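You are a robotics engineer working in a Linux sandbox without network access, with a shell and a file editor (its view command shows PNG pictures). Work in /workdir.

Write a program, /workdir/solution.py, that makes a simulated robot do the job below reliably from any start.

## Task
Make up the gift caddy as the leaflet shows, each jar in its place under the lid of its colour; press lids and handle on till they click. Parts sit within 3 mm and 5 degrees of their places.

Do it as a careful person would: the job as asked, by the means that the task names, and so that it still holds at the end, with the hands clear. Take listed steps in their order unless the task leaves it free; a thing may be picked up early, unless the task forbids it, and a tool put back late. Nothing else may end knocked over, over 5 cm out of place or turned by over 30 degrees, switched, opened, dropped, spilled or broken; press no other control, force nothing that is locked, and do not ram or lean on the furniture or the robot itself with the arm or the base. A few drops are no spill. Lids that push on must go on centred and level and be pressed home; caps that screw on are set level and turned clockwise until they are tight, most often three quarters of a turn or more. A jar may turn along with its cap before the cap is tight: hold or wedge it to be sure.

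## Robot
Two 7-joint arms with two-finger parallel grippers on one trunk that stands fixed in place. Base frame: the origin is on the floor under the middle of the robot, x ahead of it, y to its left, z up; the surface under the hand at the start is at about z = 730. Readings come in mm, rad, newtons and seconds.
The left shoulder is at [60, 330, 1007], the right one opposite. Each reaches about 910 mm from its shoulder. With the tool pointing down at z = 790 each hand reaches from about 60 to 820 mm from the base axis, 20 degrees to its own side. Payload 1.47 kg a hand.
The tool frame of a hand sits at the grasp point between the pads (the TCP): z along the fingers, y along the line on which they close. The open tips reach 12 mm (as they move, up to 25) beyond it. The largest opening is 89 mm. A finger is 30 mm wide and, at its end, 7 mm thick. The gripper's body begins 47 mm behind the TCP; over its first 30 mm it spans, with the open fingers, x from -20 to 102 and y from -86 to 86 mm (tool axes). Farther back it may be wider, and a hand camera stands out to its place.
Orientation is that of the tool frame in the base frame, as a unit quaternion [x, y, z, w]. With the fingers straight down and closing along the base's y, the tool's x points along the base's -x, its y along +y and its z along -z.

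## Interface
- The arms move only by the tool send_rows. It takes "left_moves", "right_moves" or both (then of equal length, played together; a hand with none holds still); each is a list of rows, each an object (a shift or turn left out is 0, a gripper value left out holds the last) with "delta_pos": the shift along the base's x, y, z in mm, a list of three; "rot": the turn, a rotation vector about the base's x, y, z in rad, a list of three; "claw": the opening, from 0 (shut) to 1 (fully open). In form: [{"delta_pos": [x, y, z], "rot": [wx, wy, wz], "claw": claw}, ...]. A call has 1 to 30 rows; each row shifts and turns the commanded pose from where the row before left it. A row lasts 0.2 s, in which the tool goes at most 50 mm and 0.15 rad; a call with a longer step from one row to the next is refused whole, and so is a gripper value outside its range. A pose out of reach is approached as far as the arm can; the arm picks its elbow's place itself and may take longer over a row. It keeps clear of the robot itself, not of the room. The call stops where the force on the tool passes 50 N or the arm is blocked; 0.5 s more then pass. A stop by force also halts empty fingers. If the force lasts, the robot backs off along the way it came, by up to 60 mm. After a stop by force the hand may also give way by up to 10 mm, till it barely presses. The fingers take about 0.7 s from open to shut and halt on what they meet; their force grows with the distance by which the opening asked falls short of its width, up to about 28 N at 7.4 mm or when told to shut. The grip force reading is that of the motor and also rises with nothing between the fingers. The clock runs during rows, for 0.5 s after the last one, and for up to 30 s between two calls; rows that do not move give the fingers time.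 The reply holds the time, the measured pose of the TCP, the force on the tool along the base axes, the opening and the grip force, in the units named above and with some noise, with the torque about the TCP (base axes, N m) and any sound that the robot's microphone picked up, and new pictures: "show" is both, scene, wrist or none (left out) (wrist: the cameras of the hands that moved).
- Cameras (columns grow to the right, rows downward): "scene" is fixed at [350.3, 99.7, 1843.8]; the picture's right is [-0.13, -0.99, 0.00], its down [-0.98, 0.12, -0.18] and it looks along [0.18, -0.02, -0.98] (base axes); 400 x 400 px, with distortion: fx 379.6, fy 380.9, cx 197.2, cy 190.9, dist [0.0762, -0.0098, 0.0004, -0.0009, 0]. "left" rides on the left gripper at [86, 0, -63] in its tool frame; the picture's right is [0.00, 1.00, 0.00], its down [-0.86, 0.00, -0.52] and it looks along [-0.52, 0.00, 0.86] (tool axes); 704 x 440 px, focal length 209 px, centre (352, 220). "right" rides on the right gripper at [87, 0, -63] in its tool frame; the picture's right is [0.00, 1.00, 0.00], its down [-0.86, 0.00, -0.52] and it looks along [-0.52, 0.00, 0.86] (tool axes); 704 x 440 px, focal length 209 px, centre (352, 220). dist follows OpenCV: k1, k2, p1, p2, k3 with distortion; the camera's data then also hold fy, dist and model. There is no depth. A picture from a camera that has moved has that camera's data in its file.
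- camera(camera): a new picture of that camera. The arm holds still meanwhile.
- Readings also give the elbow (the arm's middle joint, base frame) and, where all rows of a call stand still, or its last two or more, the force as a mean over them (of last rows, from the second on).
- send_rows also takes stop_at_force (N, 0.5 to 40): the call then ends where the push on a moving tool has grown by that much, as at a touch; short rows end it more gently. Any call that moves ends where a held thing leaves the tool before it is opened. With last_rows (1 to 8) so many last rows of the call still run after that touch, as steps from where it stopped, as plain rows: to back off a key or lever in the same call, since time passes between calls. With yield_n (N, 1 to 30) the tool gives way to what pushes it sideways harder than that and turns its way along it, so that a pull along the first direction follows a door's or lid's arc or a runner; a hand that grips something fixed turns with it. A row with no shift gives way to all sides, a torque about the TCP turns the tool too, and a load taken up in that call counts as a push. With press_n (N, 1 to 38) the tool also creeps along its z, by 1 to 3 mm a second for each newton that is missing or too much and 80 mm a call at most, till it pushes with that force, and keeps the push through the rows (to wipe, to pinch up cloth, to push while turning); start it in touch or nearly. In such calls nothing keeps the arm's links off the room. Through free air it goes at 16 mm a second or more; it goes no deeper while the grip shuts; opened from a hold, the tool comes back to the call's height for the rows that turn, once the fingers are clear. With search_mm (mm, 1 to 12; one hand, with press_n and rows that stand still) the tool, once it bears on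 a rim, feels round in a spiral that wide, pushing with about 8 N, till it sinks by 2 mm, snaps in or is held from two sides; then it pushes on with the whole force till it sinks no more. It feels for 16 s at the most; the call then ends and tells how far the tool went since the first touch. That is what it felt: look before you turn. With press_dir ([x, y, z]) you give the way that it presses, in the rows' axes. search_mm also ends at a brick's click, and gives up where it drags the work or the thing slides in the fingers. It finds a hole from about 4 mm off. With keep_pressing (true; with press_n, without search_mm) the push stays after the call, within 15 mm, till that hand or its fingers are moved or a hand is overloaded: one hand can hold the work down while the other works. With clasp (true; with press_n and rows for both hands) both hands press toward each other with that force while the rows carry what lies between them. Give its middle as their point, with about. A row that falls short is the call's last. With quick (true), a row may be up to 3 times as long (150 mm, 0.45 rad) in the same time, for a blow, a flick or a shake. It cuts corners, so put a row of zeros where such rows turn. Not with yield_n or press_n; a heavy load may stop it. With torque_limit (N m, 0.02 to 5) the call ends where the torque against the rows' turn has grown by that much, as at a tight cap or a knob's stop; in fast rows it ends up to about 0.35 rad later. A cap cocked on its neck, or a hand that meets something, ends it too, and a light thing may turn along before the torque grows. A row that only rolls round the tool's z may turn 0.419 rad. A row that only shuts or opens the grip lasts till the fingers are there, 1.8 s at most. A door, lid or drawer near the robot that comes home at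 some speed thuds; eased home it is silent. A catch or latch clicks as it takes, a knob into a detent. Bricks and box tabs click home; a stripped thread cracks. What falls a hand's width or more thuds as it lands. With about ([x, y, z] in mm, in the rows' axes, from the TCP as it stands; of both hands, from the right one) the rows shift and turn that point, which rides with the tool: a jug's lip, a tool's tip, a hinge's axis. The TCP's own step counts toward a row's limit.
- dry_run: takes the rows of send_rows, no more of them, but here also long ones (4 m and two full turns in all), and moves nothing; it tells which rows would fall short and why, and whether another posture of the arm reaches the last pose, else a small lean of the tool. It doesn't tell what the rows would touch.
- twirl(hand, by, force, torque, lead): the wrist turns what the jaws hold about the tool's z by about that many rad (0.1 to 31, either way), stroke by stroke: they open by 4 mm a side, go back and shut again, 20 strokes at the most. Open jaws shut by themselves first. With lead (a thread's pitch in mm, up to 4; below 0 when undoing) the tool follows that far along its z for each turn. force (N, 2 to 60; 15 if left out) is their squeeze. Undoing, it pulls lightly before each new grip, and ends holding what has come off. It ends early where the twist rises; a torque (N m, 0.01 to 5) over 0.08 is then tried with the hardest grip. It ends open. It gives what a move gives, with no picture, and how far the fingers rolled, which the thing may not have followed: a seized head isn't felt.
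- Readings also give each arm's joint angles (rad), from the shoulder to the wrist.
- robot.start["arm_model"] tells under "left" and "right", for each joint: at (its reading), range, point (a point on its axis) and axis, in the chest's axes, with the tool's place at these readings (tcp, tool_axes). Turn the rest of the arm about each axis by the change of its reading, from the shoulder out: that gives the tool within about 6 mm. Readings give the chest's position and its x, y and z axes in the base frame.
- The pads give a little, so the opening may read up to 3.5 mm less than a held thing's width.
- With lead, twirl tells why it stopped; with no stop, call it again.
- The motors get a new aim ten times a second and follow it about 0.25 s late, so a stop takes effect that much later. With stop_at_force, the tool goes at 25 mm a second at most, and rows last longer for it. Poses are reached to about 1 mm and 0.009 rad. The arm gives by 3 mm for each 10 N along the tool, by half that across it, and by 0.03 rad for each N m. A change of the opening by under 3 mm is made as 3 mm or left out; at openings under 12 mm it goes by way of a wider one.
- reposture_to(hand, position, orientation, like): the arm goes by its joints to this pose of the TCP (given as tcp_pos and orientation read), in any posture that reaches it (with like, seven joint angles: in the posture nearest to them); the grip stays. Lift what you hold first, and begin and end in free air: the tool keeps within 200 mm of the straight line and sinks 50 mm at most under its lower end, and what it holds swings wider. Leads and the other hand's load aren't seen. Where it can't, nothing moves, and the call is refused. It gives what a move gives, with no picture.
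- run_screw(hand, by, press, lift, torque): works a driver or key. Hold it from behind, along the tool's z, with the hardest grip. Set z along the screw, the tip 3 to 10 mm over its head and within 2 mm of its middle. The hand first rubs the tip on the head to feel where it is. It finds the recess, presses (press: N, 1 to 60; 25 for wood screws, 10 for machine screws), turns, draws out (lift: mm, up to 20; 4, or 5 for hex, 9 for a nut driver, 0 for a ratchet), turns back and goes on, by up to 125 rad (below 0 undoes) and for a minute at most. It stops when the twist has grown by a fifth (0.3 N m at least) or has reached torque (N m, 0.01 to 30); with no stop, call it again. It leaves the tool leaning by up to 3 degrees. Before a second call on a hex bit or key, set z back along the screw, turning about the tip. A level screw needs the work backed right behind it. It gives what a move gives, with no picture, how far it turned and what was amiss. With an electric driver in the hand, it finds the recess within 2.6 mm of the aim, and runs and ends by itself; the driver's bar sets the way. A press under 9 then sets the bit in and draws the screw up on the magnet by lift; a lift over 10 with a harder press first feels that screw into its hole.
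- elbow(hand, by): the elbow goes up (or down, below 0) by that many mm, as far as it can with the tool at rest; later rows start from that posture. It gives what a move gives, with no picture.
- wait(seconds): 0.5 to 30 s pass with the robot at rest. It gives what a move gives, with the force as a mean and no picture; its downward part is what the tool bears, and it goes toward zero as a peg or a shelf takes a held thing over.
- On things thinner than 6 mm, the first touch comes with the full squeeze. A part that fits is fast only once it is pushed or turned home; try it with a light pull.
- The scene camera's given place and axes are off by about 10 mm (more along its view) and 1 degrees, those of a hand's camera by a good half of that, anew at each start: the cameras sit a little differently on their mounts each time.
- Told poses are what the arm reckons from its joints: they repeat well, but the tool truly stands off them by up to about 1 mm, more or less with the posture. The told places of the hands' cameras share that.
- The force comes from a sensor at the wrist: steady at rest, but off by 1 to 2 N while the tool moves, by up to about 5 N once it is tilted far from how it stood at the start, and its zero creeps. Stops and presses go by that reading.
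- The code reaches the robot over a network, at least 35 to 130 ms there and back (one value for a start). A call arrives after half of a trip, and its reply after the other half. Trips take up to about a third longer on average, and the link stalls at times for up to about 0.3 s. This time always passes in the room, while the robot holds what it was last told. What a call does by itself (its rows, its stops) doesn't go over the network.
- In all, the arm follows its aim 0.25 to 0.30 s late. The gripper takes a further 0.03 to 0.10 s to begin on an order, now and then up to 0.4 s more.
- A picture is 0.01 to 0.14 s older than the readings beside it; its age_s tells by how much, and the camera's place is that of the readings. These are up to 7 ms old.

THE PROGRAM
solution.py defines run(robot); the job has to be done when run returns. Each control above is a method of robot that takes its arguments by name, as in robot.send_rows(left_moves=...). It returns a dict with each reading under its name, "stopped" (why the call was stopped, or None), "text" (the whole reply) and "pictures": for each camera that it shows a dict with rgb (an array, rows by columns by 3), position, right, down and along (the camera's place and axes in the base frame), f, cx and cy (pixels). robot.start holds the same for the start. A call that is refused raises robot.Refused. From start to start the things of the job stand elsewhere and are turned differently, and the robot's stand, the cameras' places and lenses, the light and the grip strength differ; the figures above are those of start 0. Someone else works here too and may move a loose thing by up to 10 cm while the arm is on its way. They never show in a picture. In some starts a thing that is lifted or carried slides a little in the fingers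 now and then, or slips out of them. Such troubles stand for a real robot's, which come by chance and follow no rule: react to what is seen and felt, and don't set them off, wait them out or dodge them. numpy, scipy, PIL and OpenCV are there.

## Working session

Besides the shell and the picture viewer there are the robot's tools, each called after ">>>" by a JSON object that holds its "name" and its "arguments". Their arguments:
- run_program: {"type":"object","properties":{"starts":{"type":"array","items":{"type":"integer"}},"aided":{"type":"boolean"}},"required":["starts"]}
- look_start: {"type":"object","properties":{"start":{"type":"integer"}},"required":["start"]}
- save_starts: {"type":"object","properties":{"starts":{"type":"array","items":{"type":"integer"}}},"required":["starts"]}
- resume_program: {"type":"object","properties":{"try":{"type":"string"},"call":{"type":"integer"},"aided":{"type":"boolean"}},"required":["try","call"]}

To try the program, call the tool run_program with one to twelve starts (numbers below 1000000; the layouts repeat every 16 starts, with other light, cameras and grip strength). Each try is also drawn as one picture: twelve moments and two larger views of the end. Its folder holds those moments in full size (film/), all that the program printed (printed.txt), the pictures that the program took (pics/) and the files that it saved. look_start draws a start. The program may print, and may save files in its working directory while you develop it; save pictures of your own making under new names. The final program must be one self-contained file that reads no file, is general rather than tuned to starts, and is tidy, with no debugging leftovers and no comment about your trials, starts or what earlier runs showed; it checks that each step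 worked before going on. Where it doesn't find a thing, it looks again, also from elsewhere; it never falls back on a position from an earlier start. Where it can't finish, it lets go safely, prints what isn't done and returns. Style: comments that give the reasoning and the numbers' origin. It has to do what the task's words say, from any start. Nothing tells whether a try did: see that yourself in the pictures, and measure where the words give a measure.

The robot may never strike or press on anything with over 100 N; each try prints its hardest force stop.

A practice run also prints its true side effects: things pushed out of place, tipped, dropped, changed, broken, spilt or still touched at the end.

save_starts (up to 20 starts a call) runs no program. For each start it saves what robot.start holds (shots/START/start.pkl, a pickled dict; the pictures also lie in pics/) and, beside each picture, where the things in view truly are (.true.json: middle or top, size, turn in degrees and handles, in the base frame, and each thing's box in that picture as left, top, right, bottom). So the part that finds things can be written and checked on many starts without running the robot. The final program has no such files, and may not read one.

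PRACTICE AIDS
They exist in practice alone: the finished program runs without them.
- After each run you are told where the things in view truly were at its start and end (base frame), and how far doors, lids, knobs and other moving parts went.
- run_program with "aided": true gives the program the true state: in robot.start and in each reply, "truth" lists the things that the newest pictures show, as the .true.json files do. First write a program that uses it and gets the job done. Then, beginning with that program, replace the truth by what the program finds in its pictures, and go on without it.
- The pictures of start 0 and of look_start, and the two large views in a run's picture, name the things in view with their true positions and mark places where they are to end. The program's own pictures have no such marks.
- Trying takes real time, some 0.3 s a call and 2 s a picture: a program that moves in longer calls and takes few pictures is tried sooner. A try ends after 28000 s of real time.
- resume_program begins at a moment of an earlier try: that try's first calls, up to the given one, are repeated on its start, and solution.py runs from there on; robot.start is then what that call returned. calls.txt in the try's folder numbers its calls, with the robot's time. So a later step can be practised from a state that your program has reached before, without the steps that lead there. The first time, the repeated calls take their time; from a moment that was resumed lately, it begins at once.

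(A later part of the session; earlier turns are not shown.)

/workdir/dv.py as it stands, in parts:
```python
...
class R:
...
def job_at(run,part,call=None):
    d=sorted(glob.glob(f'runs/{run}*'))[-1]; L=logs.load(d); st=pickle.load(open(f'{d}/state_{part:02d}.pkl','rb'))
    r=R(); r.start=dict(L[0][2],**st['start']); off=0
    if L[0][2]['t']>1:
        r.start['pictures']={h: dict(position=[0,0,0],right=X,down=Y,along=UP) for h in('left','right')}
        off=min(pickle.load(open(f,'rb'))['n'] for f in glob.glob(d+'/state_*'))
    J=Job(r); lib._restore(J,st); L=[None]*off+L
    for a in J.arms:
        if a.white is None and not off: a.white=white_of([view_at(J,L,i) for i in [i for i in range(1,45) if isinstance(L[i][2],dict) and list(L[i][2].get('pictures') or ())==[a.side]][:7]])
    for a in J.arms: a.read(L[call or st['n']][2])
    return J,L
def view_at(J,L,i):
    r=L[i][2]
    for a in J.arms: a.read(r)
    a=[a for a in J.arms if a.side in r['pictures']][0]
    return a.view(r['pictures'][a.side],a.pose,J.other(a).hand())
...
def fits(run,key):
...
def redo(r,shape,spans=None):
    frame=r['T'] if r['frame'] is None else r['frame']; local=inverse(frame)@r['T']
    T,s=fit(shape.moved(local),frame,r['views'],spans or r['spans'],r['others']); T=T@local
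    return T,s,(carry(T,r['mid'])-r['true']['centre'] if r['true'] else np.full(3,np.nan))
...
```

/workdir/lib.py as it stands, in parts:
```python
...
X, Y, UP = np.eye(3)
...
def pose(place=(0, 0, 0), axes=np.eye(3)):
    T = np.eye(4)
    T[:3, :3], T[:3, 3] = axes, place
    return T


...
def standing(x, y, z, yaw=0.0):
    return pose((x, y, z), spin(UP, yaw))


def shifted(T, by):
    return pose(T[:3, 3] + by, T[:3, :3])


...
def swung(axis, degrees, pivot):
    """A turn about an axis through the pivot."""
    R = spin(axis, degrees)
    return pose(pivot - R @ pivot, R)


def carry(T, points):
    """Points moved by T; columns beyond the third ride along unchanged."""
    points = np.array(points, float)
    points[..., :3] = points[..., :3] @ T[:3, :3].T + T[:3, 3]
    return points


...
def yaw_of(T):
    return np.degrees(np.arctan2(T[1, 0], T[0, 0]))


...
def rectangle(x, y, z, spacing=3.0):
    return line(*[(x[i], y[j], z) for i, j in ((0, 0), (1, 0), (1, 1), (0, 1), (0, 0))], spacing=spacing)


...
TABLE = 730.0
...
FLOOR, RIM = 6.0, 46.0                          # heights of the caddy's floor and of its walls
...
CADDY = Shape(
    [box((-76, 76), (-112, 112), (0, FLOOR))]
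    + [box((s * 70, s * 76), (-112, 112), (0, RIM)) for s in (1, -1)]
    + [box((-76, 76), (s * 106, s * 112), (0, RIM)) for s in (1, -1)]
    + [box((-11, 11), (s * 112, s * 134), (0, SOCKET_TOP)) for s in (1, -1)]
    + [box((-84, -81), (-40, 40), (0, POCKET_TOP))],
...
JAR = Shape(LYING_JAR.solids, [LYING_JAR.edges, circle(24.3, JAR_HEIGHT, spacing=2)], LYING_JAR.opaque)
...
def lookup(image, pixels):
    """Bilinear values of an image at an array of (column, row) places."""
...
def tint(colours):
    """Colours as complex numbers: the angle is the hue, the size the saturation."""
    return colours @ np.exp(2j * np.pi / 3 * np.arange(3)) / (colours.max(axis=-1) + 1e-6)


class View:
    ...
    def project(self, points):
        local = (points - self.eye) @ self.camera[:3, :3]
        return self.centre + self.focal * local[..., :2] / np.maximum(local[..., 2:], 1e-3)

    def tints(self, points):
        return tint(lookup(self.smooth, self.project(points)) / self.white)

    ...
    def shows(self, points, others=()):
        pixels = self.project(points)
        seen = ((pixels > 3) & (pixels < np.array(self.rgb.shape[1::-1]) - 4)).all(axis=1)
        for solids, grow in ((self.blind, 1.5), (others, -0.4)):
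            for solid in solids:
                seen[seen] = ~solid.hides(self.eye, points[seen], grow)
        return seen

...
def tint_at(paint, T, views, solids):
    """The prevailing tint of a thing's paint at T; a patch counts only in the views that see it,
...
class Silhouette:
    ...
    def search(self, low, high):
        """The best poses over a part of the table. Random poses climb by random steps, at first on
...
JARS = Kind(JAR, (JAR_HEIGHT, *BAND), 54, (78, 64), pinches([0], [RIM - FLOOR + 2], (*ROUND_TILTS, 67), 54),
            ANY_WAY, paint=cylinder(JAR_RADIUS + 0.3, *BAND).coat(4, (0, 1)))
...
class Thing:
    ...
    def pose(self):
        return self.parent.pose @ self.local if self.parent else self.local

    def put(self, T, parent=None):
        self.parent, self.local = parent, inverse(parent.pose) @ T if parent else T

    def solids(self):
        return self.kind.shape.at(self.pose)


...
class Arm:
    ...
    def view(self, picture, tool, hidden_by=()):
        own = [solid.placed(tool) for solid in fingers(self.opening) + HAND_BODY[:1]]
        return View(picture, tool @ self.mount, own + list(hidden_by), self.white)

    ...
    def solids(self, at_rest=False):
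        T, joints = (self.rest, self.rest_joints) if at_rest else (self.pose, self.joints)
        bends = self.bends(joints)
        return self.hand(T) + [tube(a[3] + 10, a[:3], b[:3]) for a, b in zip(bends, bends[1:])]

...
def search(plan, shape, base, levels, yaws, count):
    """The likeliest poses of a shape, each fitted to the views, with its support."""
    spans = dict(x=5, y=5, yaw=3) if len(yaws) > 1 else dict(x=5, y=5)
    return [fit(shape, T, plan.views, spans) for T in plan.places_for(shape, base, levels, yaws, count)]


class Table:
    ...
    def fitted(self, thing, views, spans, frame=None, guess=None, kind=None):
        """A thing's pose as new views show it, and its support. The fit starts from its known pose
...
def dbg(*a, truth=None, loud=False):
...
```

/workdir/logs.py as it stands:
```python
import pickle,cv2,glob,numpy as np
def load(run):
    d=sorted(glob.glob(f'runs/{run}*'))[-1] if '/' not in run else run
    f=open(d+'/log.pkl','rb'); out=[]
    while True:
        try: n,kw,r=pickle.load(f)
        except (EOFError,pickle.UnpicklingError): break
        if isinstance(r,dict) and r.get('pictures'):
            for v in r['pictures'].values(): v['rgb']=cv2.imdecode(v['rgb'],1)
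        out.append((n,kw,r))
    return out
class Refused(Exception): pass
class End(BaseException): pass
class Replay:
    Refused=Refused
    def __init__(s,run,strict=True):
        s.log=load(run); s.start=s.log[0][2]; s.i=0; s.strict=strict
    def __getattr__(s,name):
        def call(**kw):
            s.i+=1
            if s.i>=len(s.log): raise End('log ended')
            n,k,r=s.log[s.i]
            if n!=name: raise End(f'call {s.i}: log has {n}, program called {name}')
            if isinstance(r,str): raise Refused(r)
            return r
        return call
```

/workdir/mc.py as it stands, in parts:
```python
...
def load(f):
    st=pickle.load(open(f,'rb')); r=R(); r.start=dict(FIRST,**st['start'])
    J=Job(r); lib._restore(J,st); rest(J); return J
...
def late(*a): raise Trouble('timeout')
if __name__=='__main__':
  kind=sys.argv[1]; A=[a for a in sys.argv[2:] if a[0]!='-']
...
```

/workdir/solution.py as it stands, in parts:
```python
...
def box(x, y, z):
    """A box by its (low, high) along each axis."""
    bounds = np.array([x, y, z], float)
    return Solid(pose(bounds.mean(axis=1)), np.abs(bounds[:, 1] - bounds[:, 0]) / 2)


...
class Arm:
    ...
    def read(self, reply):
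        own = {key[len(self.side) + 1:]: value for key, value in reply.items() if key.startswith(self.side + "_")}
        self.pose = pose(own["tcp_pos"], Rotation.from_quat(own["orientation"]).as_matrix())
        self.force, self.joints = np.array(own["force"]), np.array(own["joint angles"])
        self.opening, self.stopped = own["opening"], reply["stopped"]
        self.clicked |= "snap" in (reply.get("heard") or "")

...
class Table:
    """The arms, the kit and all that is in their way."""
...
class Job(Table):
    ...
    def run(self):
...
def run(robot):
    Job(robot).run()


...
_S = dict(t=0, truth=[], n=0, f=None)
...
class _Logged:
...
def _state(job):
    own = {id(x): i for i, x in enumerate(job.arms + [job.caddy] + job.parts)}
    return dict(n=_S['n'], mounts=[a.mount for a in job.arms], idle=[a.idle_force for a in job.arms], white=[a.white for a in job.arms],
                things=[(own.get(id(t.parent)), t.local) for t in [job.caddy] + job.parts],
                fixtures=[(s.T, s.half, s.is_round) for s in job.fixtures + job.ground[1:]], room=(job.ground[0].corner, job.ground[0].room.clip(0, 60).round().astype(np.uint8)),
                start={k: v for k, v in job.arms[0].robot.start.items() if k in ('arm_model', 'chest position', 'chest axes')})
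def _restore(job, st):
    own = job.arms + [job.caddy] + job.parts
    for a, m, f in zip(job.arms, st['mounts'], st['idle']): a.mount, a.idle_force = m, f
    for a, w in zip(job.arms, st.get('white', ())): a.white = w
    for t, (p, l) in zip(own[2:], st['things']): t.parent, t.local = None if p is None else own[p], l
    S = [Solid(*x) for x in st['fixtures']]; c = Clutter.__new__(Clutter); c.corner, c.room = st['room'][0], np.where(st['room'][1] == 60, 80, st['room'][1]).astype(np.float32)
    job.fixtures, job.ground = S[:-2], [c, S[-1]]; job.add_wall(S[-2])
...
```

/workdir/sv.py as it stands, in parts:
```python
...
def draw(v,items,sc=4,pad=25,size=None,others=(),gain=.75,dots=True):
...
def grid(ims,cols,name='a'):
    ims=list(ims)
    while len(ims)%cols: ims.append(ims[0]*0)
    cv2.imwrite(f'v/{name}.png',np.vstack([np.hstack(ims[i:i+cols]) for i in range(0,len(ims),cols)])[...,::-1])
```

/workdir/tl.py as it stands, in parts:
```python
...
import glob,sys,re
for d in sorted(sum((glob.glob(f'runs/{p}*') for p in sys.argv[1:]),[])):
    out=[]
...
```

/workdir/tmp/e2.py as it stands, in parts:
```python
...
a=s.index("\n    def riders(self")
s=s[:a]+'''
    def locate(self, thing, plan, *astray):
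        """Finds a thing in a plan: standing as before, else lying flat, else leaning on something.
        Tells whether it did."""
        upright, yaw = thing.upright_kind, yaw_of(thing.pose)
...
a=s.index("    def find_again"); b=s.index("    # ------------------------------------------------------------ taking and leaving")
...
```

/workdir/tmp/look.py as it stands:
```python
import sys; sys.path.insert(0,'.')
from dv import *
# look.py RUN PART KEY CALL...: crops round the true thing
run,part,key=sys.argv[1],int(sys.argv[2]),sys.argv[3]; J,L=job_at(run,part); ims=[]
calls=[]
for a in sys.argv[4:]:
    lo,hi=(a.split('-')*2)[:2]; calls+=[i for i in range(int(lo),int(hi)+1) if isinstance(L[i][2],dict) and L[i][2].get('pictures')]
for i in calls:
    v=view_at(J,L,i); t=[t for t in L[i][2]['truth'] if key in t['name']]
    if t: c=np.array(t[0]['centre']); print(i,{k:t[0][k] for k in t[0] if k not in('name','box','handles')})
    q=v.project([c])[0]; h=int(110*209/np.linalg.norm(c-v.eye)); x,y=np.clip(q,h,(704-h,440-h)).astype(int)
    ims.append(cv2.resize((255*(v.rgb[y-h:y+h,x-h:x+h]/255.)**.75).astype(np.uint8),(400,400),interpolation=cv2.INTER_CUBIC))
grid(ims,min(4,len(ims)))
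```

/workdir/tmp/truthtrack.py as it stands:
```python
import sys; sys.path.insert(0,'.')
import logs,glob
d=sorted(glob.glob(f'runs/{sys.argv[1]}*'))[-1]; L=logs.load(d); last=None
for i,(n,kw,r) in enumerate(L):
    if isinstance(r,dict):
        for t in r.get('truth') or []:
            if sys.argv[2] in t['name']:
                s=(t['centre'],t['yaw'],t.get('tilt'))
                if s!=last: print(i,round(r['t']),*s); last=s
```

```bash
cd /workdir && cat > rp.py <<'E'
"""rp.at(RUN, CALL): replays a try's own program up to a call and gives the present code's Job in that state (cached)."""
import os,types,tempfile,dataclasses
from dv import *
def _tag(t):
    k=t.upright_kind
    return 'up' if t.kind is k else 'fallen' if t.kind is k.fallen else 'spare'
def snapshot(m,job):
    st=m._state(job); own=[job.caddy]+job.parts
    st['extra']=[(_tag(t),t.origin,t.lost,t.doubted,t.done) for t in own]
    st['arms']=[(a.pose,a.joints,a.opening,own.index(a.load) if a.load else None) for a in job.arms]
    return st
def record(run,calls):
    d=os.path.abspath(sorted(glob.glob(f'runs/{run}*'))[-1]); here=os.getcwd(); R_=logs.Replay(d); box={}
    m=types.ModuleType('old'); import sys; sys.modules['old']=m; exec(compile(open(d+'/solution.py').read(),'old','exec'),m.__dict__)
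    class Rob:
        Refused=logs.Refused; start=R_.start
        def __getattr__(s,name):
            def call(**kw):
                n=m._S['n']-1
                if n in calls: pickle.dump(snapshot(m,box['j']),open(f'{here}/tmp/at_{os.path.basename(d)}_{n}.pkl','wb'))
                if n>=max(calls): raise logs.End('done')
                return getattr(R_,name)(**kw)
            return call
    init=m.Table.__init__
    def grab(j,r): box['j']=j; init(j,r)
    m.Table.__init__=grab; m._Logged._put=lambda *a:None
    os.chdir(tempfile.mkdtemp())
    try: m.run(Rob())
    except logs.End as e:
        if str(e)!='done': print('replay:',e)
    finally: os.chdir(here)
def at(run,call):
    d=sorted(glob.glob(f'runs/{run}*'))[-1]; f=f'tmp/at_{os.path.basename(d)}_{call}.pkl'
    if not os.path.exists(f): record(run,[call])
    st=pickle.load(open(f,'rb')); L=logs.load(d); r=R(); r.start=dict(L[0][2],**st['start'])
    J=Job(r); lib._restore(J,st); own=[J.caddy]+J.parts
    for t,(tag,*rest) in zip(own,st['extra']):
        k=t.upright_kind; t.kind=k if tag=='up' else k.fallen if tag=='fallen' else k.fallen.spare; t.origin,t.lost,t.doubted,t.done=rest
    for a,(a.pose,a.joints,a.opening,k) in [(a,x) for a,x in zip(J.arms,st['arms'])]: a.load=None if k is None else own[k]
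    return J,L
if __name__=='__main__':
    import sys; record(sys.argv[1],[int(x) for x in sys.argv[2:]])
E
sed -i 's/    for a,(a.pose,a.joints,a.opening,k) in .*/    for a,x in zip(J.arms,st["arms"]): a.pose,a.joints,a.opening,k=x; a.load=None if k is None else own[k]/' rp.py
python tl.py 025 | cut -c1-420
```

```text
025_start16 
  107:SLIP red jar; F0(734,247)
  133:SLIP yellow jar; F54(720,47)ERR452; 142:no hand can set yellow jar upright; FAIL!
  150:SLIP green jar; F89(683,285); 165:green jar can't be brought to its place; 181:no hand can take green jar to its place; FAIL!
  195:SLIP pink jar; F62(650,173)ERR13; 205:drag; F77(650,176)ERR10; 219:drag; F68(647,172)ERR14; 233:drag; F71(654,174)ERR8; 247:drag; F67(653,175)ERR9; 261:drag; F67(649,175)ERR15; 275:drag; F66(657,176)ERR8; 289:drag; F73(659,179)ERR11; 303:no hand can set pink jar upright; FAIL!
  311:SLIP blue jar; F91(385,354); 318:aside blue j
  366:SLIP orange jar; F89(495,390)
  405:SLIP red lid; F0(470,-204)
  437:SLIP blue lid; F0(698,-89)
  494:SLIP orange lid; F180(608,-55); F180(457,-127) | 556 t1303 cpu 246
025_start19 
  105:SLIP red jar; F89(839,278); 114:drag; F90(850,318); 129:drag; F89(850,368); 143:drag; F104(868,399)ERR8; 155:drag; F90(817,387); 169:drag; F90(795,384); 182:drag; F89(776,398); 194:drag; F89(758,411); 208:no hand can set red jar upright; FAIL!
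  216:SLIP yellow jar; F90(428,113); 223:aside yellow
  268:SLIP green jar; F130(700,-5)ERR22; 279:aside green ; 283:green jar moved; F85(639,41)ERR7; 294:drag; F115(711,-7)ERR15; 310:drag; 314:stopped in row 10 (left hand): the force on the tool passed its; F92(689,-12)ERR11; 324:drag; F74(665,62); 338:drag; F116(719,1)ERR13; 352:drag; F106(684,-20)ERR16; 366:drag; F85(691,69)ERR9; 380:drag; F77(695,61)ERR10; 394:no hand can set green jar upright; FAIL!
  403:SLIP pink jar; F90(623,189); 412:aside pink j; 428:pink jar moved; F90(544,239)
  469:SLIP blue jar; F90(717,388); 476:aside blue j; 484:something is in way of blue jar; 505:no hand can take orange jar to its place; FAIL!
  513:SLIP yellow lid; F180(516,-22); F180(467,-85)ERR62; 579:aside pink l
  588:SLIP pink lid; F0(644,-354); 597:aside pink l
  638:SLIP blue lid; F180(556,-31) | 682 t1691 cpu 377
025_start22 73:caddy moved; F0(738,72); 110:caddy moved; F0(741,72); 144:caddy moved; 150:right hand didn't get there: out of reach; F0(738,72); 163:caddy moved; F0(739,72); 191:red jar moved; F0(742,430)
  205:SLIP red jar; F82(747,419); 214:aside red ja
  265:SLIP yellow jar; F90(583,303); 274:aside yellow; 285:aside yellow
  335:SLIP green jar; 373:can't find green jar; F91(942,486); 398:no hand can set green jar upright; FAIL!
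  406:SLIP pink jar; F91(526,262); 415:aside pink j
  463:SLIP blue jar; F88(670,313); 472:aside blue j
  519:SLIP orange jar; F92(554,314)
  560:SLIP red lid; F0(740,-95)
  577:SLIP red lid; F0(727,-94)
  610:SLIP yellow lid; F180(490,-13)
  660:SLIP pink lid; F0(562,-91)
  695:SLIP blue lid; F0(596,-127)
  733:SLIP orange lid; F0(505,-132) | 762 t1826 cpu 449
025_start29 
  104:SLIP red jar; F0(917,253)ERR218; 111:no hand can take red jar to its place; FAIL!
  121:SLIP yellow jar; F85(588,506); 128:aside yellow
  177:SLIP green jar; F90(865,432); 186:drag; F60(826,467)ERR14; 198:drag; F118(878,461)ERR14; 212:aside green ; 219:fingers missed green jar; 219:aside green ; 227:fingers missed green jar; 227:aside green ; 235:fingers missed green jar; 235:aside green ; 239:green jar moved; F82(821,470)ERR15; 246:drag; F117(880,456)ERR16; 257:aside green ; 261:green jar moved; F90(852,435); 269:drag; F90(857,442); 281:drag; F90(83
  364:SLIP pink jar; F90(581,414)
  407:SLIP blue jar; F89(682,281); 437:blue jar doesn't go into its cell; 444:blue jar doesn't go into its cell; 445:blue jar can't be brought to its place; 446:blue jar can't be brought to its place; 447:blue jar can't be brought to its place; 448:blue jar can't be brought to its place; 449:blue jar can't be brought to its place; FAIL!
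  463:SLIP orange jar; F89(426,252); 468:aside orange; 508:aside yellow
  518:SLIP yellow lid; F0(723,-98); 527:aside yellow; 546:left hand didn't get there: out of reach; 548:stopped in row 6 (left hand): the arm was blocked (hand on some; 548:left hand didn't get there: stopped in row 6 (left hand): arm was blocked (hand on something outside); commanded pose is now measured one; 550:left hand didn't get there: out of reach; 554:yellow lid caught on jar's rim; 561:yellow lid caught on j
  579:SLIP green lid; F0(649,-115); 592:green lid moved; F0(667,-187); 614:slid; 616:green lid caught on jar's rim
  651:SLIP pink lid; F0(387,-40)
  664:SLIP pink lid; F0(410,-19); 678:pink lid caught on jar's rim
  705:SLIP orange lid; F0(542,-104) | 737 t1640 cpu 273
```

```bash
cd /workdir && export OMP_NUM_THREADS=1; (python rp.py 025_start16 164 165 ; python rp.py 025_start29 111 184 186 196 210 212 444 445 545 546 547 548 614 ) > tmp/rp1.txt 2>&1 & (cd /workdir; OMP_NUM_THREADS=1 python rp.py 025_start19 114 129 143 155 169 182 194 208 279 483 484 505;  OMP_NUM_THREADS=1 python rp.py 025_start22 73 149 150 398 ) > tmp/rp2.txt 2>&1 &
sleep 1; cd /workdir; grep -n -E "fit caddy|TROUBLE|found" runs/025_start22/dbg.txt | head -50 | cut -c1-150
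```

```text
19: 73   186   fit caddy: 0.41 [ 1.6 -0.6  0. ] [ 0.  0.  0.]  ERR [ 0.6  0.9  0. ]
20: 73   186 TROUBLE the caddy has been moved
63: 83   209 found caddy 0 [ 738.   72.  730.]  ERR [-1.3 -0.3  0. ]
66: 87   226   fit caddy: 0.47 [ 2.8  1.1  0. ] [ 0.   0.  -0.1]  ERR [ 1.5  0.7  0. ]
71: 96   242   fit caddy: 0.43 [-0.3 -0.5  0. ] [ 0.   0.   0.1]  ERR [ 1.2  0.2  0. ]
79:110   273   fit caddy: 0.44 [ 0.2 -2.1  0. ] [ 0.   0.  -0.1]  ERR [ 1.7 -1.4  0. ]
80:110   273 TROUBLE the caddy has been moved
123:120   295 found caddy 0 [ 741.   72.  730.]  ERR [ 1.9 -0.5  0. ]
126:124   312   fit caddy: 0.47 [-0.3 -0.9  0. ] [ 0.   0.  -0.1]  ERR [ 1.6 -1.4  0. ]
131:133   330   fit caddy: 0.49 [-1.8 -0.6  0. ] [ 0.   0.   0.1]  ERR [ 1.8 -1.   0. ]
139:144   354   fit caddy: 0.44 [-1.  1.  0.] [ 0.   0.   1.3]  ERR [ 0.8 -0.   0. ]
140:144   354 TROUBLE the caddy has been moved
142:150   377 TROUBLE the right hand didn't get there: out of reach
185:159   408 found caddy 0 [ 738.   72.  730.]  ERR [ 1.4  0.5  0. ]
188:163   425   fit caddy: 0.42 [-1.2 -1.1  0. ] [ 0.  0. -0.]  ERR [ 0.2 -0.6  0. ]
189:163   425 TROUBLE the caddy has been moved
232:170   449 found caddy 0 [ 739.   72.  730.]  ERR [ 2.2  0.3  0. ]
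235:176   467   fit caddy: 0.48 [-2.9 -1.   0. ] [ 0.  0. -0.]  ERR [-0.7 -0.7  0. ]
240:185   484   fit caddy: 0.45 [-4.3 -1.6  0. ] [ 0.   0.  -0.6]  ERR [-1.  -1.3  0. ]
245:191   496 TROUBLE the red jar has been moved
257:196   503 found red jar 0 [ 742.  430.  730.]  ERR [-1.6 -1.3  0. ]
262:205   524 TROUBLE the red jar slipped out of the fingers
279:214   547 found red jar 82 [ 747.  419.  750.]  ERR [-0.7  2.2 -2.4]
296:251   648   fit caddy: 0.61 [ 1.1  1.9  0. ] [ 0.   0.  -0.2]  ERR [ 0.1  0.6  0. ]
298:256   657   fit caddy: 0.47 [-0.4 -0.9  0. ] [ 0.   0.  -0.1]  ERR [-0.3 -0.3  0. ]
305:265   674 TROUBLE the yellow jar slipped out of the fingers
324:274   697 found yellow jar 90 [ 583.  303.  756.]  ERR [-2.6 -0.2 -0.8]
349:321   789   fit caddy: 0.77 [-0.1  0.6  0. ] [ 0.   0.   0.2]  ERR [-0.4  0.3  0. ]
351:326   798   fit caddy: 0.75 [ 0.1 -0.1  0. ] [ 0.   0.   0.2]  ERR [-0.3  0.2  0. ]
359:335   816 TROUBLE the green jar slipped out of the fingers
432:373   922 TROUBLE can't find the green jar
472:398  1030 found green jar 91 [ 942.  486.  756.]  ERR [ 0.2  1.  -1.4]
473:398  1030 TROUBLE no hand can set the green jar upright
479:406  1047 TROUBLE the pink jar slipped out of the fingers
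510:415  1076 found pink jar 91 [ 526.  262.  758.]  ERR [-1.8 -2.4  0.1]
527:451  1187   fit caddy: 0.51 [-0.5  0.4  0. ] [ 0.   0.  -0.1]  ERR [-0.8  0.5  0. ]
529:456  1197   fit caddy: 0.36 [ 0.   0.2  0. ] [ 0.  0.  0.]  ERR [-0.8  0.7  0. ]
537:463  1211 TROUBLE the blue jar slipped out of the fingers
553:472  1234 found blue jar 88 [ 670.  313.  755.]  ERR [-0.4 -1.  -0.9]
571:505  1314   fit caddy: 0.64 [-0.3 -0.6  0. ] [ 0.   0.   0.1]  ERR [-1.1 -0.   0. ]
573:510  1323   fit caddy: 0.42 [ 0.7 -0.   0. ] [ 0.   0.   0.2]  ERR [-0.5 -0.1  0. ]
581:519  1339 TROUBLE the orange jar slipped out of the fingers
601:526  1356 found orange jar 92 [ 554.  314.  757.]  ERR [-1.   1.8 -0.6]
611:546  1399   fit caddy: 0.80 [ 2.3 -0.   0. ] [ 0.   0.   0.2]  ERR [ 1.2 -0.1  0. ]
613:551  1408   fit caddy: 0.77 [-0.2 -0.7  0. ] [ 0.   0.  -0.1]  ERR [ 0.9 -0.8  0. ]
621:560  1428 TROUBLE the red lid slipped out of the fingers
625:570  1449 found red lid 0 [740. -95. 730.]  ERR [ 2.   0.1  0. ]
630:577  1462 TROUBLE the red lid slipped out of the fingers
634:585  1479 found red lid 0 [727. -94. 730.]  ERR [ 2.6 -0.6  0. ]
639:592  1493   fit caddy: 0.83 [-0.2  1.1  0. ] [ 0.   0.  -0.3]  ERR [ 0.7  0.3  0. ]
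```

```bash
cd /workdir && cat > tmp/c1.py <<'E'
import sys; sys.path.insert(0,'.')
from dv import *
F=fits('025_start22','caddy'); ims=[]
for r in F[:1]+F[7:8]:
    T,s,e=redo(r,CADDY); print(r['n'],s,e,len(r['views']))
    for v in r['views'][:2]: ims.append(draw(v,[(CADDY,T)],size=500,others=r['others'])); ims.append(draw(v,[(CADDY,T)],size=500,dots=False))
grid(ims[:4],4)
E
python tmp/c1.py; grep -h "fit caddy" runs/01[6-9]*/dbg.txt runs/02*/dbg.txt | python3 -c "
import sys,re,numpy as np
S=[];B=[]
for l in sys.stdin:
    m=re.search(r'caddy: (\S+) \[(.*?)\].*ERR \[(.*)\]',l)
    if m:
        e=np.abs([float(x) for x in m.group(3).split()]).max(); (S if e<5 else B).append((float(m.group(1)),e))
S=np.array(S); print(len(S),np.percentile(S[:,0],(0,0.5,1,2,5,10,25,50)),sorted(B))"
for d in runs/01[6-9]* runs/02*; do grep "fit caddy" $d/dbg.txt | awk '{for(i=1;i<=NF;i++) if($i=="caddy:") print $(i+1)}' | sort | head -3 | tr '\n' ' ' | sed "s|^|${d:5} |"; echo; done | awk '$2!="" && $2<0.52'
```

```text
73 0.4147041480298648 [0.6 0.9 0. ] 2
163 0.4183066417896552 [ 0.2 -0.6  0. ] 2
1335 [0.34   0.3934 0.43   0.45   0.53   0.6    0.7    0.78  ] [(0.0, np.float64(5.5)), (0.06, np.float64(56.0)), (0.17, np.float64(48.0)), (0.18, np.float64(43.6)), (0.25, np.float64(11.4)), (0.37, np.float64(8.5)), (0.39, np.float64(66.5)), (0.4, np.float64(68.9)), (0.82, np.float64(5.2))]
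016_start7 0.45 0.50 0.53 
017_start10 0.17 0.59 0.64 
017_start11 0.50 0.56 0.61 
017_start12 0.51 0.55 0.55 
017_start13 0.45 0.50 0.54 
018_start17 0.06 
018_start18 0.44 0.54 0.54 
018_start22 0.35 0.41 0.45 
018_start23 0.35 0.35 0.44 
018_start26 0.44 0.55 0.61 
018_start27 0.18 0.52 0.54 
018_start30 0.48 0.57 0.63 
019_start17 0.34 0.38 0.44 
019_start19 0.25 0.44 0.48 
019_start27 0.37 0.39 0.40 
019_start28 0.00 0.60 0.61 
019_start30 0.47 0.57 0.57 
020_start17 0.48 0.57 0.72 
022_start17 0.44 0.44 0.54 
022_start30 0.51 0.57 0.62 
023_start33 0.45 0.48 0.54 
024_start22 0.37 0.40 0.41 
025_start22 0.36 0.41 0.42 
025_start29 0.51 0.62 0.64 
```

View /workdir/v/a.png

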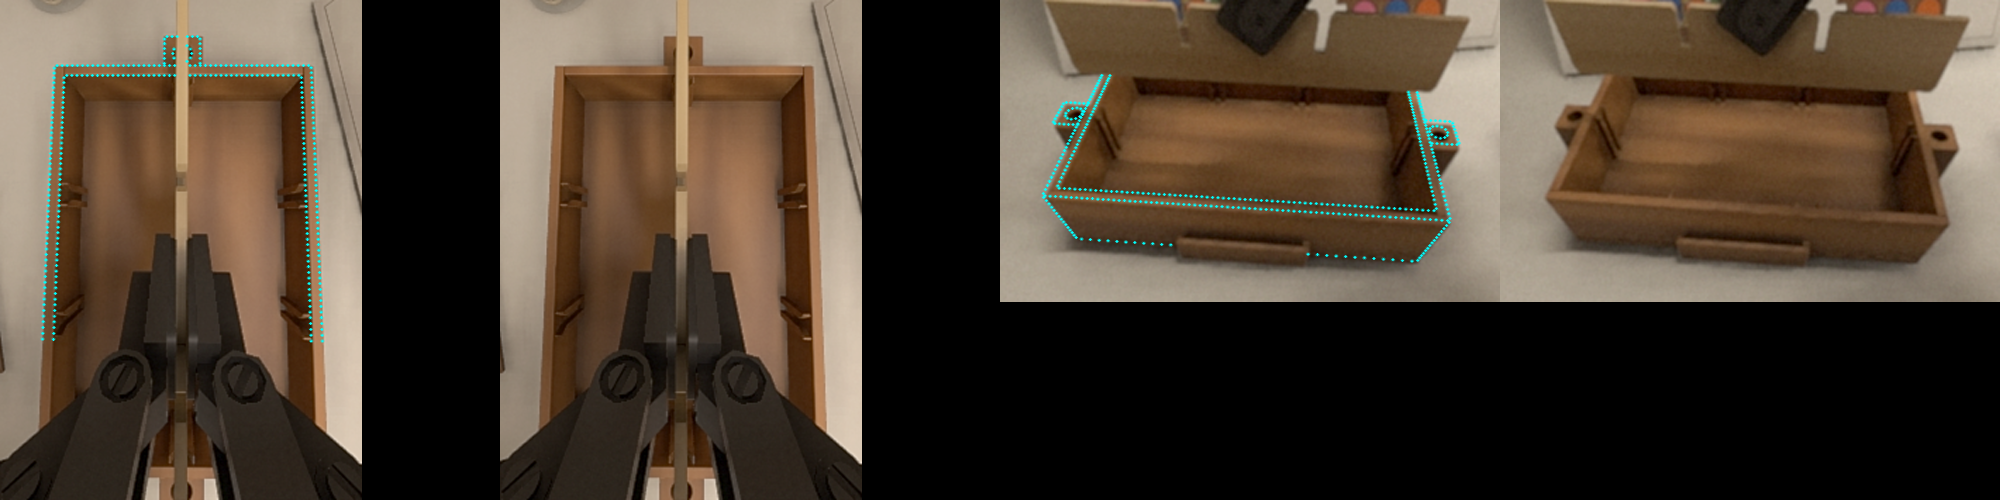

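```bash
cd /workdir && cat > tmp/c2.py <<'E'
import sys; sys.path.insert(0,'.')
from dv import *
# caddy: support at the true place and at places 50-90 mm off, plus a colour test
rng=np.random.default_rng(0); out=[]
def ringpts(gx,gy,z): return np.array([(x,s*gy,z) for x in np.arange(-60,61,10) if abs(x)>25 for s in(1,-1)]+[(s*gx,y,z) for y in np.arange(-100,101,10) for s in(1,-1)],float)
RIMP=ringpts(73,109,RIM)
for run in sys.argv[1:]:
    J,L=job_at(run,3); F=fits(run,'caddy')
    for r in F[::2]:
        if not r['true'] or not r['views']: continue
        for v,sd in zip(r['views'],'ab'): v.white=np.median([a.white for a in J.arms],axis=0)
        T,s,e=redo(r,CADDY)
        if np.abs(e).max()>4: continue
        row=[s]
        for k in range(3):
            a=rng.uniform(0,6.3) if k else rng.integers(4)*np.pi/2+np.radians(yaw_of(T))+rng.normal()*.05; d=rng.uniform(30,90)*np.array([np.cos(a),np.sin(a),0])
            q=dict(r,T=shifted(r['T'],d),frame=None); T2,s2,e2=redo(q,CADDY); out.append((run,r['n'],s,np.linalg.norm((T-r['T'])[:3,3]),s2,np.linalg.norm((T2-q['T'])[:3,3]),k))
O=np.array([o[2:] for o in out]); print(len(O)); print('true',np.percentile(O[:,0],(0,2,5,10,50)).round(2)*100); print('false',np.percentile(O[:,2],(50,80,90,95,98,100))*100)
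for o in sorted(out,key=lambda o:-o[4])[:14]: print(o[:2],(np.array(o[2:])*(100,1,100,1,1)).round(1))
E
cat tmp/rp1.txt tmp/rp2.txt; OMP_NUM_THREADS=1 timeout 550 python tmp/c2.py 025_start22 023_start33 022_start30 022_start17
```

```text
159
true [37. 40. 41. 43. 64.]
false [23.  32.7 39.  42.5 49.6 63. ]
('022_start30', 115) [88.3  0.5 63.   6.2  0. ]
('025_start22', 592) [80.1  1.1 52.4 10.7  0. ]
('025_start22', 546) [72.1  2.3 51.3  8.1  1. ]
('022_start17', 259) [69.4  1.2 49.7  8.2  0. ]
('022_start17', 152) [79.9  0.5 49.2  3.4  0. ]
('025_start22', 712) [39.7  1.2 48.7 10.1  2. ]
('025_start22', 712) [39.7  1.2 48.7  3.9  0. ]
('022_start30', 153) [80.7  0.9 45.4  2.1  0. ]
('023_start33', 63) [45.   1.  42.2  3.1  0. ]
('022_start30', 103) [80.3  0.2 42.   9.5  0. ]
('023_start33', 63) [45.   1.  41.9  7.   2. ]
('025_start22', 546) [72.1  2.3 41.9  5.5  0. ]
('022_start30', 259) [64.7  0.2 41.9  1.6  0. ]
('022_start30', 295) [50.3  0.4 41.2  4.6  2. ]
```

```bash
cd /workdir && cat > tmp/c2.py <<'E'
import sys; sys.path.insert(0,'.')
from dv import *
rng=np.random.default_rng(0); out=[]
def ringpts(gx,gy,z): return rectangle((-gx,gx),(-gy,gy),z,spacing=5)[:,:3]
def test(T,views,solids):
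    res=[]
    for P in (ringpts(73,109,RIM),ringpts(90,126,0.5)):
        p=carry(T,P); t=np.concatenate([v.tints(p)[v.shows(p,solids+CADDY.at(T))] for v in views]); res.append(np.abs(t))
    a,b=res
    return (a<0.2).sum(),len(a),(b>0.2).sum(),len(b)
for run in sys.argv[1:]:
    J,L=job_at(run,3); F=fits(run,'caddy')
    for r in F[::2]:
        if not r['true'] or not r['views']: continue
        for v in r['views']: v.white=min(J.arms,key=lambda a:0 if any(np.allclose(a.view(L[n][2]['pictures'][a.side],a.pose).rgb[:5],v.rgb[:5]) for n in range(max(0,r['n']-8),r['n']+1) if isinstance(L[n][2],dict) and a.side in (L[n][2].get('pictures') or ())) else 1).white
        T,s,e=redo(r,CADDY)
        if np.abs(e).max()>4: continue
        out.append((run,r['n'],0,s,*test(T,r['views'],r['others'])))
        for k in range(3):
            a=rng.uniform(0,6.3) if k else rng.integers(4)*np.pi/2+np.radians(yaw_of(T))+rng.normal()*.05; d=rng.uniform(20,90)*np.array([np.cos(a),np.sin(a),0])
            q=dict(r,T=shifted(r['T'],d),frame=None); T2,s2,e2=redo(q,CADDY); out.append((run,r['n'],np.linalg.norm(e2),s2,*test(T2,r['views'],r['others'])))
pickle.dump(out,open('tmp/c2.pkl','wb'))
O=np.array([o[2:] for o in out]); wrong=(O[:,2]+O[:,4])/(O[:,3]+O[:,5]+1e-9); tr=O[:,0]==0
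print('true',np.percentile(wrong[tr],(50,90,95,98,100))*100,'false',np.percentile(wrong[~tr],(0,2,5,10,50))*100)
for i in list(np.argsort(-wrong*tr)[:6])+list(np.argsort(wrong+tr)[:8]): print(out[i][:2],(O[i]*(1,100,1,1,1,1)).round())
E
cat tmp/rp1.txt tmp/rp2.txt; OMP_NUM_THREADS=1 timeout 570 python tmp/c2.py 025_start22 023_start33 022_start30 022_start17 024_start21 024_start27
```

```text
true [ 2.6 10.5 13.6 17.7 20.2] false [ 6.8 15.  22.2 25.3 46.8]
('022_start30', 165) [ 0. 80.  5. 94. 31. 84.]
('022_start17', 329) [  0.  48.  16. 144.  25.  66.]
('022_start17', 213) [  0.  64.  20. 123.   0.   0.]
('024_start27', 235) [  0.  82.   7. 126.  24.  67.]
('024_start21', 219) [  0.  63.  25. 131.   0.  56.]
('024_start27', 348) [  0.  75.  19. 100.   0.  50.]
('024_start21', 132) [53. 85.  0. 21.  4. 38.]
('022_start17', 152) [50. 49. 11. 94.  0. 51.]
('025_start22', 73) [ 15.  25.  20. 169.   4.  62.]
('022_start30', 295) [ 25.  41.  16. 118.   5.  41.]
('022_start17', 259) [69. 54. 12. 84.  0.  0.]
('022_start17', 391) [ 22.  28.  49. 232.   6. 128.]
('022_start30', 115) [75. 72.  4. 44. 14. 61.]
('024_start27', 79) [ 30.  53.  58. 217.   0.  79.]
```

```bash
cd /workdir && cat tmp/rp1.txt tmp/rp2.txt; ls tmp/at_* | tr '\n' ' '; grep -H -E "moved" runs/01[6-9]*/dbg.txt runs/02[0-4]*/dbg.txt | sed 's/runs.//; s/.dbg.txt//; s/TROUBLE the//; s/has been moved//' | awk '{printf "%s; ",$0}' | tr -s ' '
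```

```text
tmp/at_025_start16_164.pkl tmp/at_025_start16_165.pkl tmp/at_025_start19_114.pkl tmp/at_025_start19_129.pkl tmp/at_025_start19_143.pkl tmp/at_025_start19_155.pkl tmp/at_025_start19_169.pkl tmp/at_025_start19_182.pkl tmp/at_025_start19_194.pkl tmp/at_025_start19_208.pkl tmp/at_025_start29_111.pkl tmp/at_025_start29_184.pkl tmp/at_025_start29_186.pkl tmp/at_025_start29_196.pkl tmp/at_025_start29_210.pkl tmp/at_025_start29_212.pkl 016_start4:116 251 yellow jar ; 016_start5:141 287 yellow jar ; 016_start6: 92 183 second short divider ; 016_start6:101 201 second short divider ; 017_start10:378 705 caddy ; 017_start14:258 504 blue lid ; 017_start15:194 419 yellow lid ; 017_start2:206 440 red lid ; 017_start9:344 646 REFUSED reposture_to it found no way there; nothing moved; 018_start17: 43 97 caddy ; 018_start21:233 448 pink lid ; 018_start25:154 325 pink jar ; 018_start26:254 523 green lid ; 018_start27:345 666 caddy ; 018_start31:164 345 orange jar ; 019_start17:319 595 caddy ; 019_start19: 43 101 REFUSED reposture_to it found no way there; nothing moved; 019_start19:319 643 caddy ; 019_start27: 45 102 caddy ; 019_start27:319 631 caddy ; 019_start28:285 577 caddy ; 021_start30: 54 149 long divider ; 022_start17: 44 103 caddy ; 022_start17:157 371 pink jar ; 022_start25:121 258 yellow jar ; 022_start28:175 384 pink jar ; 023_start20:199 476 yellow jar ; 023_start20:209 503 yellow jar ; 023_start20:217 528 yellow jar ; 023_start20:225 555 yellow jar ; 023_start20:233 582 yellow jar ; 023_start20:241 607 yellow jar ; 023_start25:196 458 yellow jar ; 023_start34:170 409 red jar ; 024_start22:116 282 caddy ; 024_start22:150 388 red jar ; 024_start22:242 588 blue jar ; 024_start27:178 390 green jar ; 024_start27:275 593 red lid ; 
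```

```bash
cd /workdir && grep -h "fit caddy: 0.[34].*ERR \[ *-\?[0-9][0-9]\.\|fit caddy: 0.[34].*ERR.* -\?[0-9][0-9]\." runs/019_start27/dbg.txt; python tmp/truthtrack.py 025_start19 'green cracker' | head -24; python tmp/look.py 025_start19 5 'green cracker' 269-277 >/dev/null; cp v/a.png v/b.png;  python tmp/truthtrack.py 025_start29 'green cracker' | head -24; python tmp/look.py 025_start29 5 'green cracker' 190-198 > /dev/null; python -c "
import cv2,numpy as np
a,b=cv2.imread('v/b.png'),cv2.imread('v/a.png'); w=max(a.shape[1],b.shape[1]); f=lambda x:np.pad(x,((0,0),(0,w-x.shape[1]),(0,0))); cv2.imwrite('v/a.png',np.vstack([f(a),f(b)]))"
```

```text
 37    91   fit caddy: 0.40 [ 3.6  2.4  0. ] [ 0.  0. -2.]  ERR [-9.7 68.9  0. ]
 45   102   fit caddy: 0.39 [ 0.3 -2.4  0. ] [ 0.   0.   0.2]  ERR [-9.4 66.5  0. ]
0 0 [578.0, 252.0, 765.0] -165.0 0
266 648 [579.0, 252.0, 765.0] -165.0 0
267 652 [681.0, 33.0, 772.0] -132.0 179
268 652 [681.0, 32.0, 771.0] -132.0 180
300 737 [683.0, 34.0, 771.0] -132.0 180
314 778 [682.0, 34.0, 771.0] -132.0 180
327 815 [683.0, 34.0, 771.0] -132.0 180
328 819 [681.0, 32.0, 771.0] -136.0 180
342 860 [684.0, 35.0, 774.0] -133.0 172
343 861 [682.0, 31.0, 771.0] -133.0 180
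355 899 [682.0, 30.0, 771.0] -133.0 179
356 903 [680.0, 36.0, 775.0] -134.0 170
357 904 [681.0, 29.0, 771.0] -134.0 180
370 944 [679.0, 35.0, 775.0] -136.0 168
371 945 [681.0, 28.0, 771.0] -135.0 180
384 985 [679.0, 35.0, 775.0] -136.0 168
385 986 [681.0, 28.0, 771.0] -136.0 180
0 0 [893.0, 452.0, 765.0] 14.0 0
176 387 [864.0, 466.0, 757.0] 3.0 90
189 421 [865.0, 466.0, 757.0] 3.0 90
190 425 [864.0, 469.0, 757.0] 2.0 90
191 426 [870.0, 469.0, 757.0] 2.0 90
202 454 [852.0, 471.0, 756.0] 2.0 90
217 485 [855.0, 470.0, 756.0] -5.0 90
218 486 [855.0, 470.0, 756.0] -6.0 90
225 498 [856.0, 470.0, 756.0] -6.0 90
233 512 [857.0, 469.0, 756.0] -7.0 90
273 599 [851.0, 477.0, 757.0] -8.0 90
274 600 [861.0, 476.0, 757.0] -8.0 90
284 624 [860.0, 476.0, 756.0] -7.0 90
285 628 [835.0, 470.0, 757.0] 173.0 90
286 629 [837.0, 469.0, 757.0] 173.0 90
296 654 [836.0, 470.0, 757.0] 173.0 90
297 658 [820.0, 475.0, 756.0] 167.0 90
323 717 [820.0, 475.0, 757.0] 166.0 90
324 718 [820.0, 475.0, 771.0] 166.0 90
325 724 [400.0, 150.0, 787.0] -91.0 91
326 727 [400.0, 149.0, 757.0] -91.0 91
327 728 [400.0, 149.0, 756.0] -90.0 90
338 753 [400.0, 149.0, 771.0] -90.0 90
339 759 [429.0, 91.0, 795.0] 169.0 0
```

View /workdir/v/a.png

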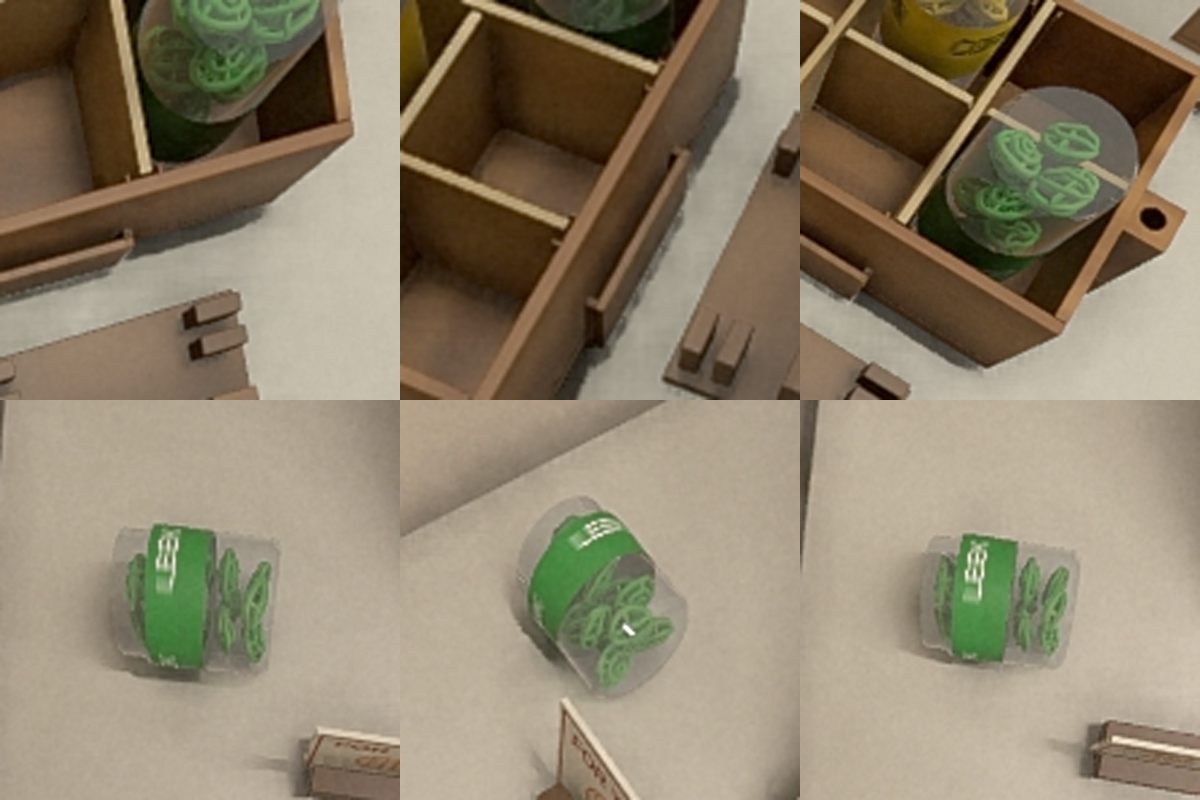

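```bash
cd /workdir && cat > finds.py <<'E'
"""All the searches of some runs: (run, part, calls, key), with the truth at their end."""
from dv import *
import re
def searches(*runs):
    for d in sorted(sum((glob.glob(f'runs/{p}*') for p in runs),[])):
        lines=open(d+'/dbg.txt').read().split('\n'); states=sorted((pickle.load(open(f,'rb'))['n'],int(f[-6:-4])) for f in glob.glob(d+'/state_*'))
        for i,l in enumerate(lines):
            m=re.match(r'\s*(\d+)\s+\d+ find again (.*)',l)
            if m:
                n=int(m.group(1)); e=next((x for x in lines[i:] if 'merits' in x),None)
                if e: yield d[5:],max(s for s in states if s[0]<=n)[1],n,int(e.split()[0]),m.group(2)
def views_of(J,L,n,e): return [view_at(J,L,i) for i in range(n+1,e+1) if isinstance(L[i][2],dict) and L[i][2].get('pictures')]
def truth_of(L,e,th):
    key=th.name.replace(' jar',' cracker').replace(' lid',' jar lid').replace('first ','').replace('second ','')
    for i in range(e,0,-1):
        t=[t for t in (L[i][2].get('truth') or [] if isinstance(L[i][2],dict) else []) if key in t['name']]
        if t: return t
E
cat > tmp/cell.py <<'E'
import sys; sys.path.insert(0,'.')
from finds import *
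out=[]; seen=set()
for run,part,n,e,name in searches('025','024'):
    if 'jar' not in name or (run,part) in seen: continue
    seen.add((run,part)); J,L=job_at(run,part); V=views_of(J,L,n,e); tr={j:truth_of(L,e,j)[0] for j in J.jars}
    for j in J.jars:
        if not j.parent: j.put(standing(2000,0,TABLE))
    for j in J.jars:
        cell=J.caddy.pose@j.seat; occ=[k for k in J.jars if np.linalg.norm(np.array(tr[k]['centre'])-carry(cell,35*UP))<14]
        th=occ[0] if occ else J.parts[part]; res=[]
        if j.parent and not occ: continue
        if occ and th.parent and th is not j: continue
        for T,sh in ((cell,JARS),(cell@swung(X,180,35*UP),JARS)):
            T2,s=J.fitted(th,V,dict(x=8,y=8),standing(*cell[:3,3]),T,sh); t=tint_at(JARS.paint,T2,V,JAR.at(T2)+J.solids(th))
            res+=[s,np.degrees(np.angle(t)),abs(t)]
        P=carry(cell,[(x,y,58) for x in range(-16,17,4) for y in range(-16,17,4) if x*x+y*y<300])
        c=np.vstack([lookup(v.smooth,v.project(P))[v.shows(P,J.solids(th))]/v.white for v in V])
        if not len(c): continue
        b=c[c.max(1)>=np.percentile(c.max(1),70)].mean(0); t=tint(b)
        out.append((th.colour if occ else '-',tr[th]['tilt'] if occ else 0,*res,np.degrees(np.angle(t)),abs(t),b.max(),run[4:],n))
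pickle.dump(out,open('tmp/cell.pkl','wb'))
f=lambda r:' '.join(f'{x:5.2f}' if abs(x)<2 else f'{x:5.0f}' for x in r)
for k in sorted({o[:2] for o in out}):
    A=np.array([o[2:11] for o in out if o[:2]==k]); print(k,len(A))
    for p in ((0,50,90,100) if len(A)>1 else (50,)): print('   ',p,f(np.percentile(A,p,axis=0)))
E
OMP_NUM_THREADS=1 timeout 570 python tmp/cell.py; cat tmp/rp?.txt
```

```text
('-', 0) 104
    0  0.14    18  0.22  0.17     3  0.22    18  0.01  0.13
    50  0.23    26  0.45  0.28    27  0.40    29  0.39  0.56
    90  0.31    28  0.74  0.36    31  0.56    37  0.57  0.83
    100  0.40    61  0.80  0.45    63  0.80    41  0.86  1.05
('blue', 0) 1
    50  0.49  -135  0.33  0.42    33  0.31    43  0.12  0.87
('green', 0) 2
    0  0.45    91  0.62  0.38    47  0.29   123  0.30  0.71
    50  0.54    91  0.63  0.47    50  0.30   123  0.30  0.74
    90  0.62    91  0.63  0.55    53  0.31   124  0.31  0.77
    100  0.63    91  0.64  0.57    53  0.31   124  0.31  0.78
('green', 180) 3
    0  0.48    69  0.36  0.71    75  0.67   119  0.29  0.55
    50  0.49    70  0.41  0.72    76  0.68   123  0.29  0.75
    90  0.49    80  0.42  0.80    81  0.69   123  0.43  0.77
    100  0.49    83  0.42  0.82    82  0.69   123  0.47  0.78
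('pink', 0) 8
    0  0.42    -9  0.50  0.36     4  0.31   -17  0.35  0.72
    50  0.59    -5  0.53  0.48    13  0.39   -16  0.38  0.82
    90  0.66    -3  0.55  0.56    15  0.45   -15  0.40  0.87
    100  0.67    -3  0.55  0.58    17  0.45   -15  0.41  0.90
('red', 0) 10
    0  0.46     4  0.66  0.33     4  0.31 -1.45  0.38  0.68
    50  0.52     5  0.75  0.41    10  0.62  0.04  0.40  0.76
    90  0.63     6  0.78  0.53    25  0.84  0.50  0.41  0.82
    100  0.64     6  0.78  0.58    28  0.84  0.53  0.42  0.83
('red', 180) 5
    0  0.46     8  0.43  0.66     8  0.80   -36  0.09  0.70
    50  0.54    10  0.50  0.69     8  0.83  0.14  0.37  0.74
    90  0.56    12  0.50  0.73     9  0.84  0.80  0.40  0.94
    100  0.57    12  0.50  0.73     9  0.84  1.05  0.41  1.06
('yellow', 0) 11
    0  0.44    38  0.54  0.33    26  0.27    44  0.40  0.54
    50  0.53    40  0.79  0.43    35  0.40    47  0.42  0.84
    90  0.61    42  0.81  0.53    39  0.72    48  0.45  0.89
    100  0.69    43  0.84  0.61    40  0.75    48  0.46  0.94
```

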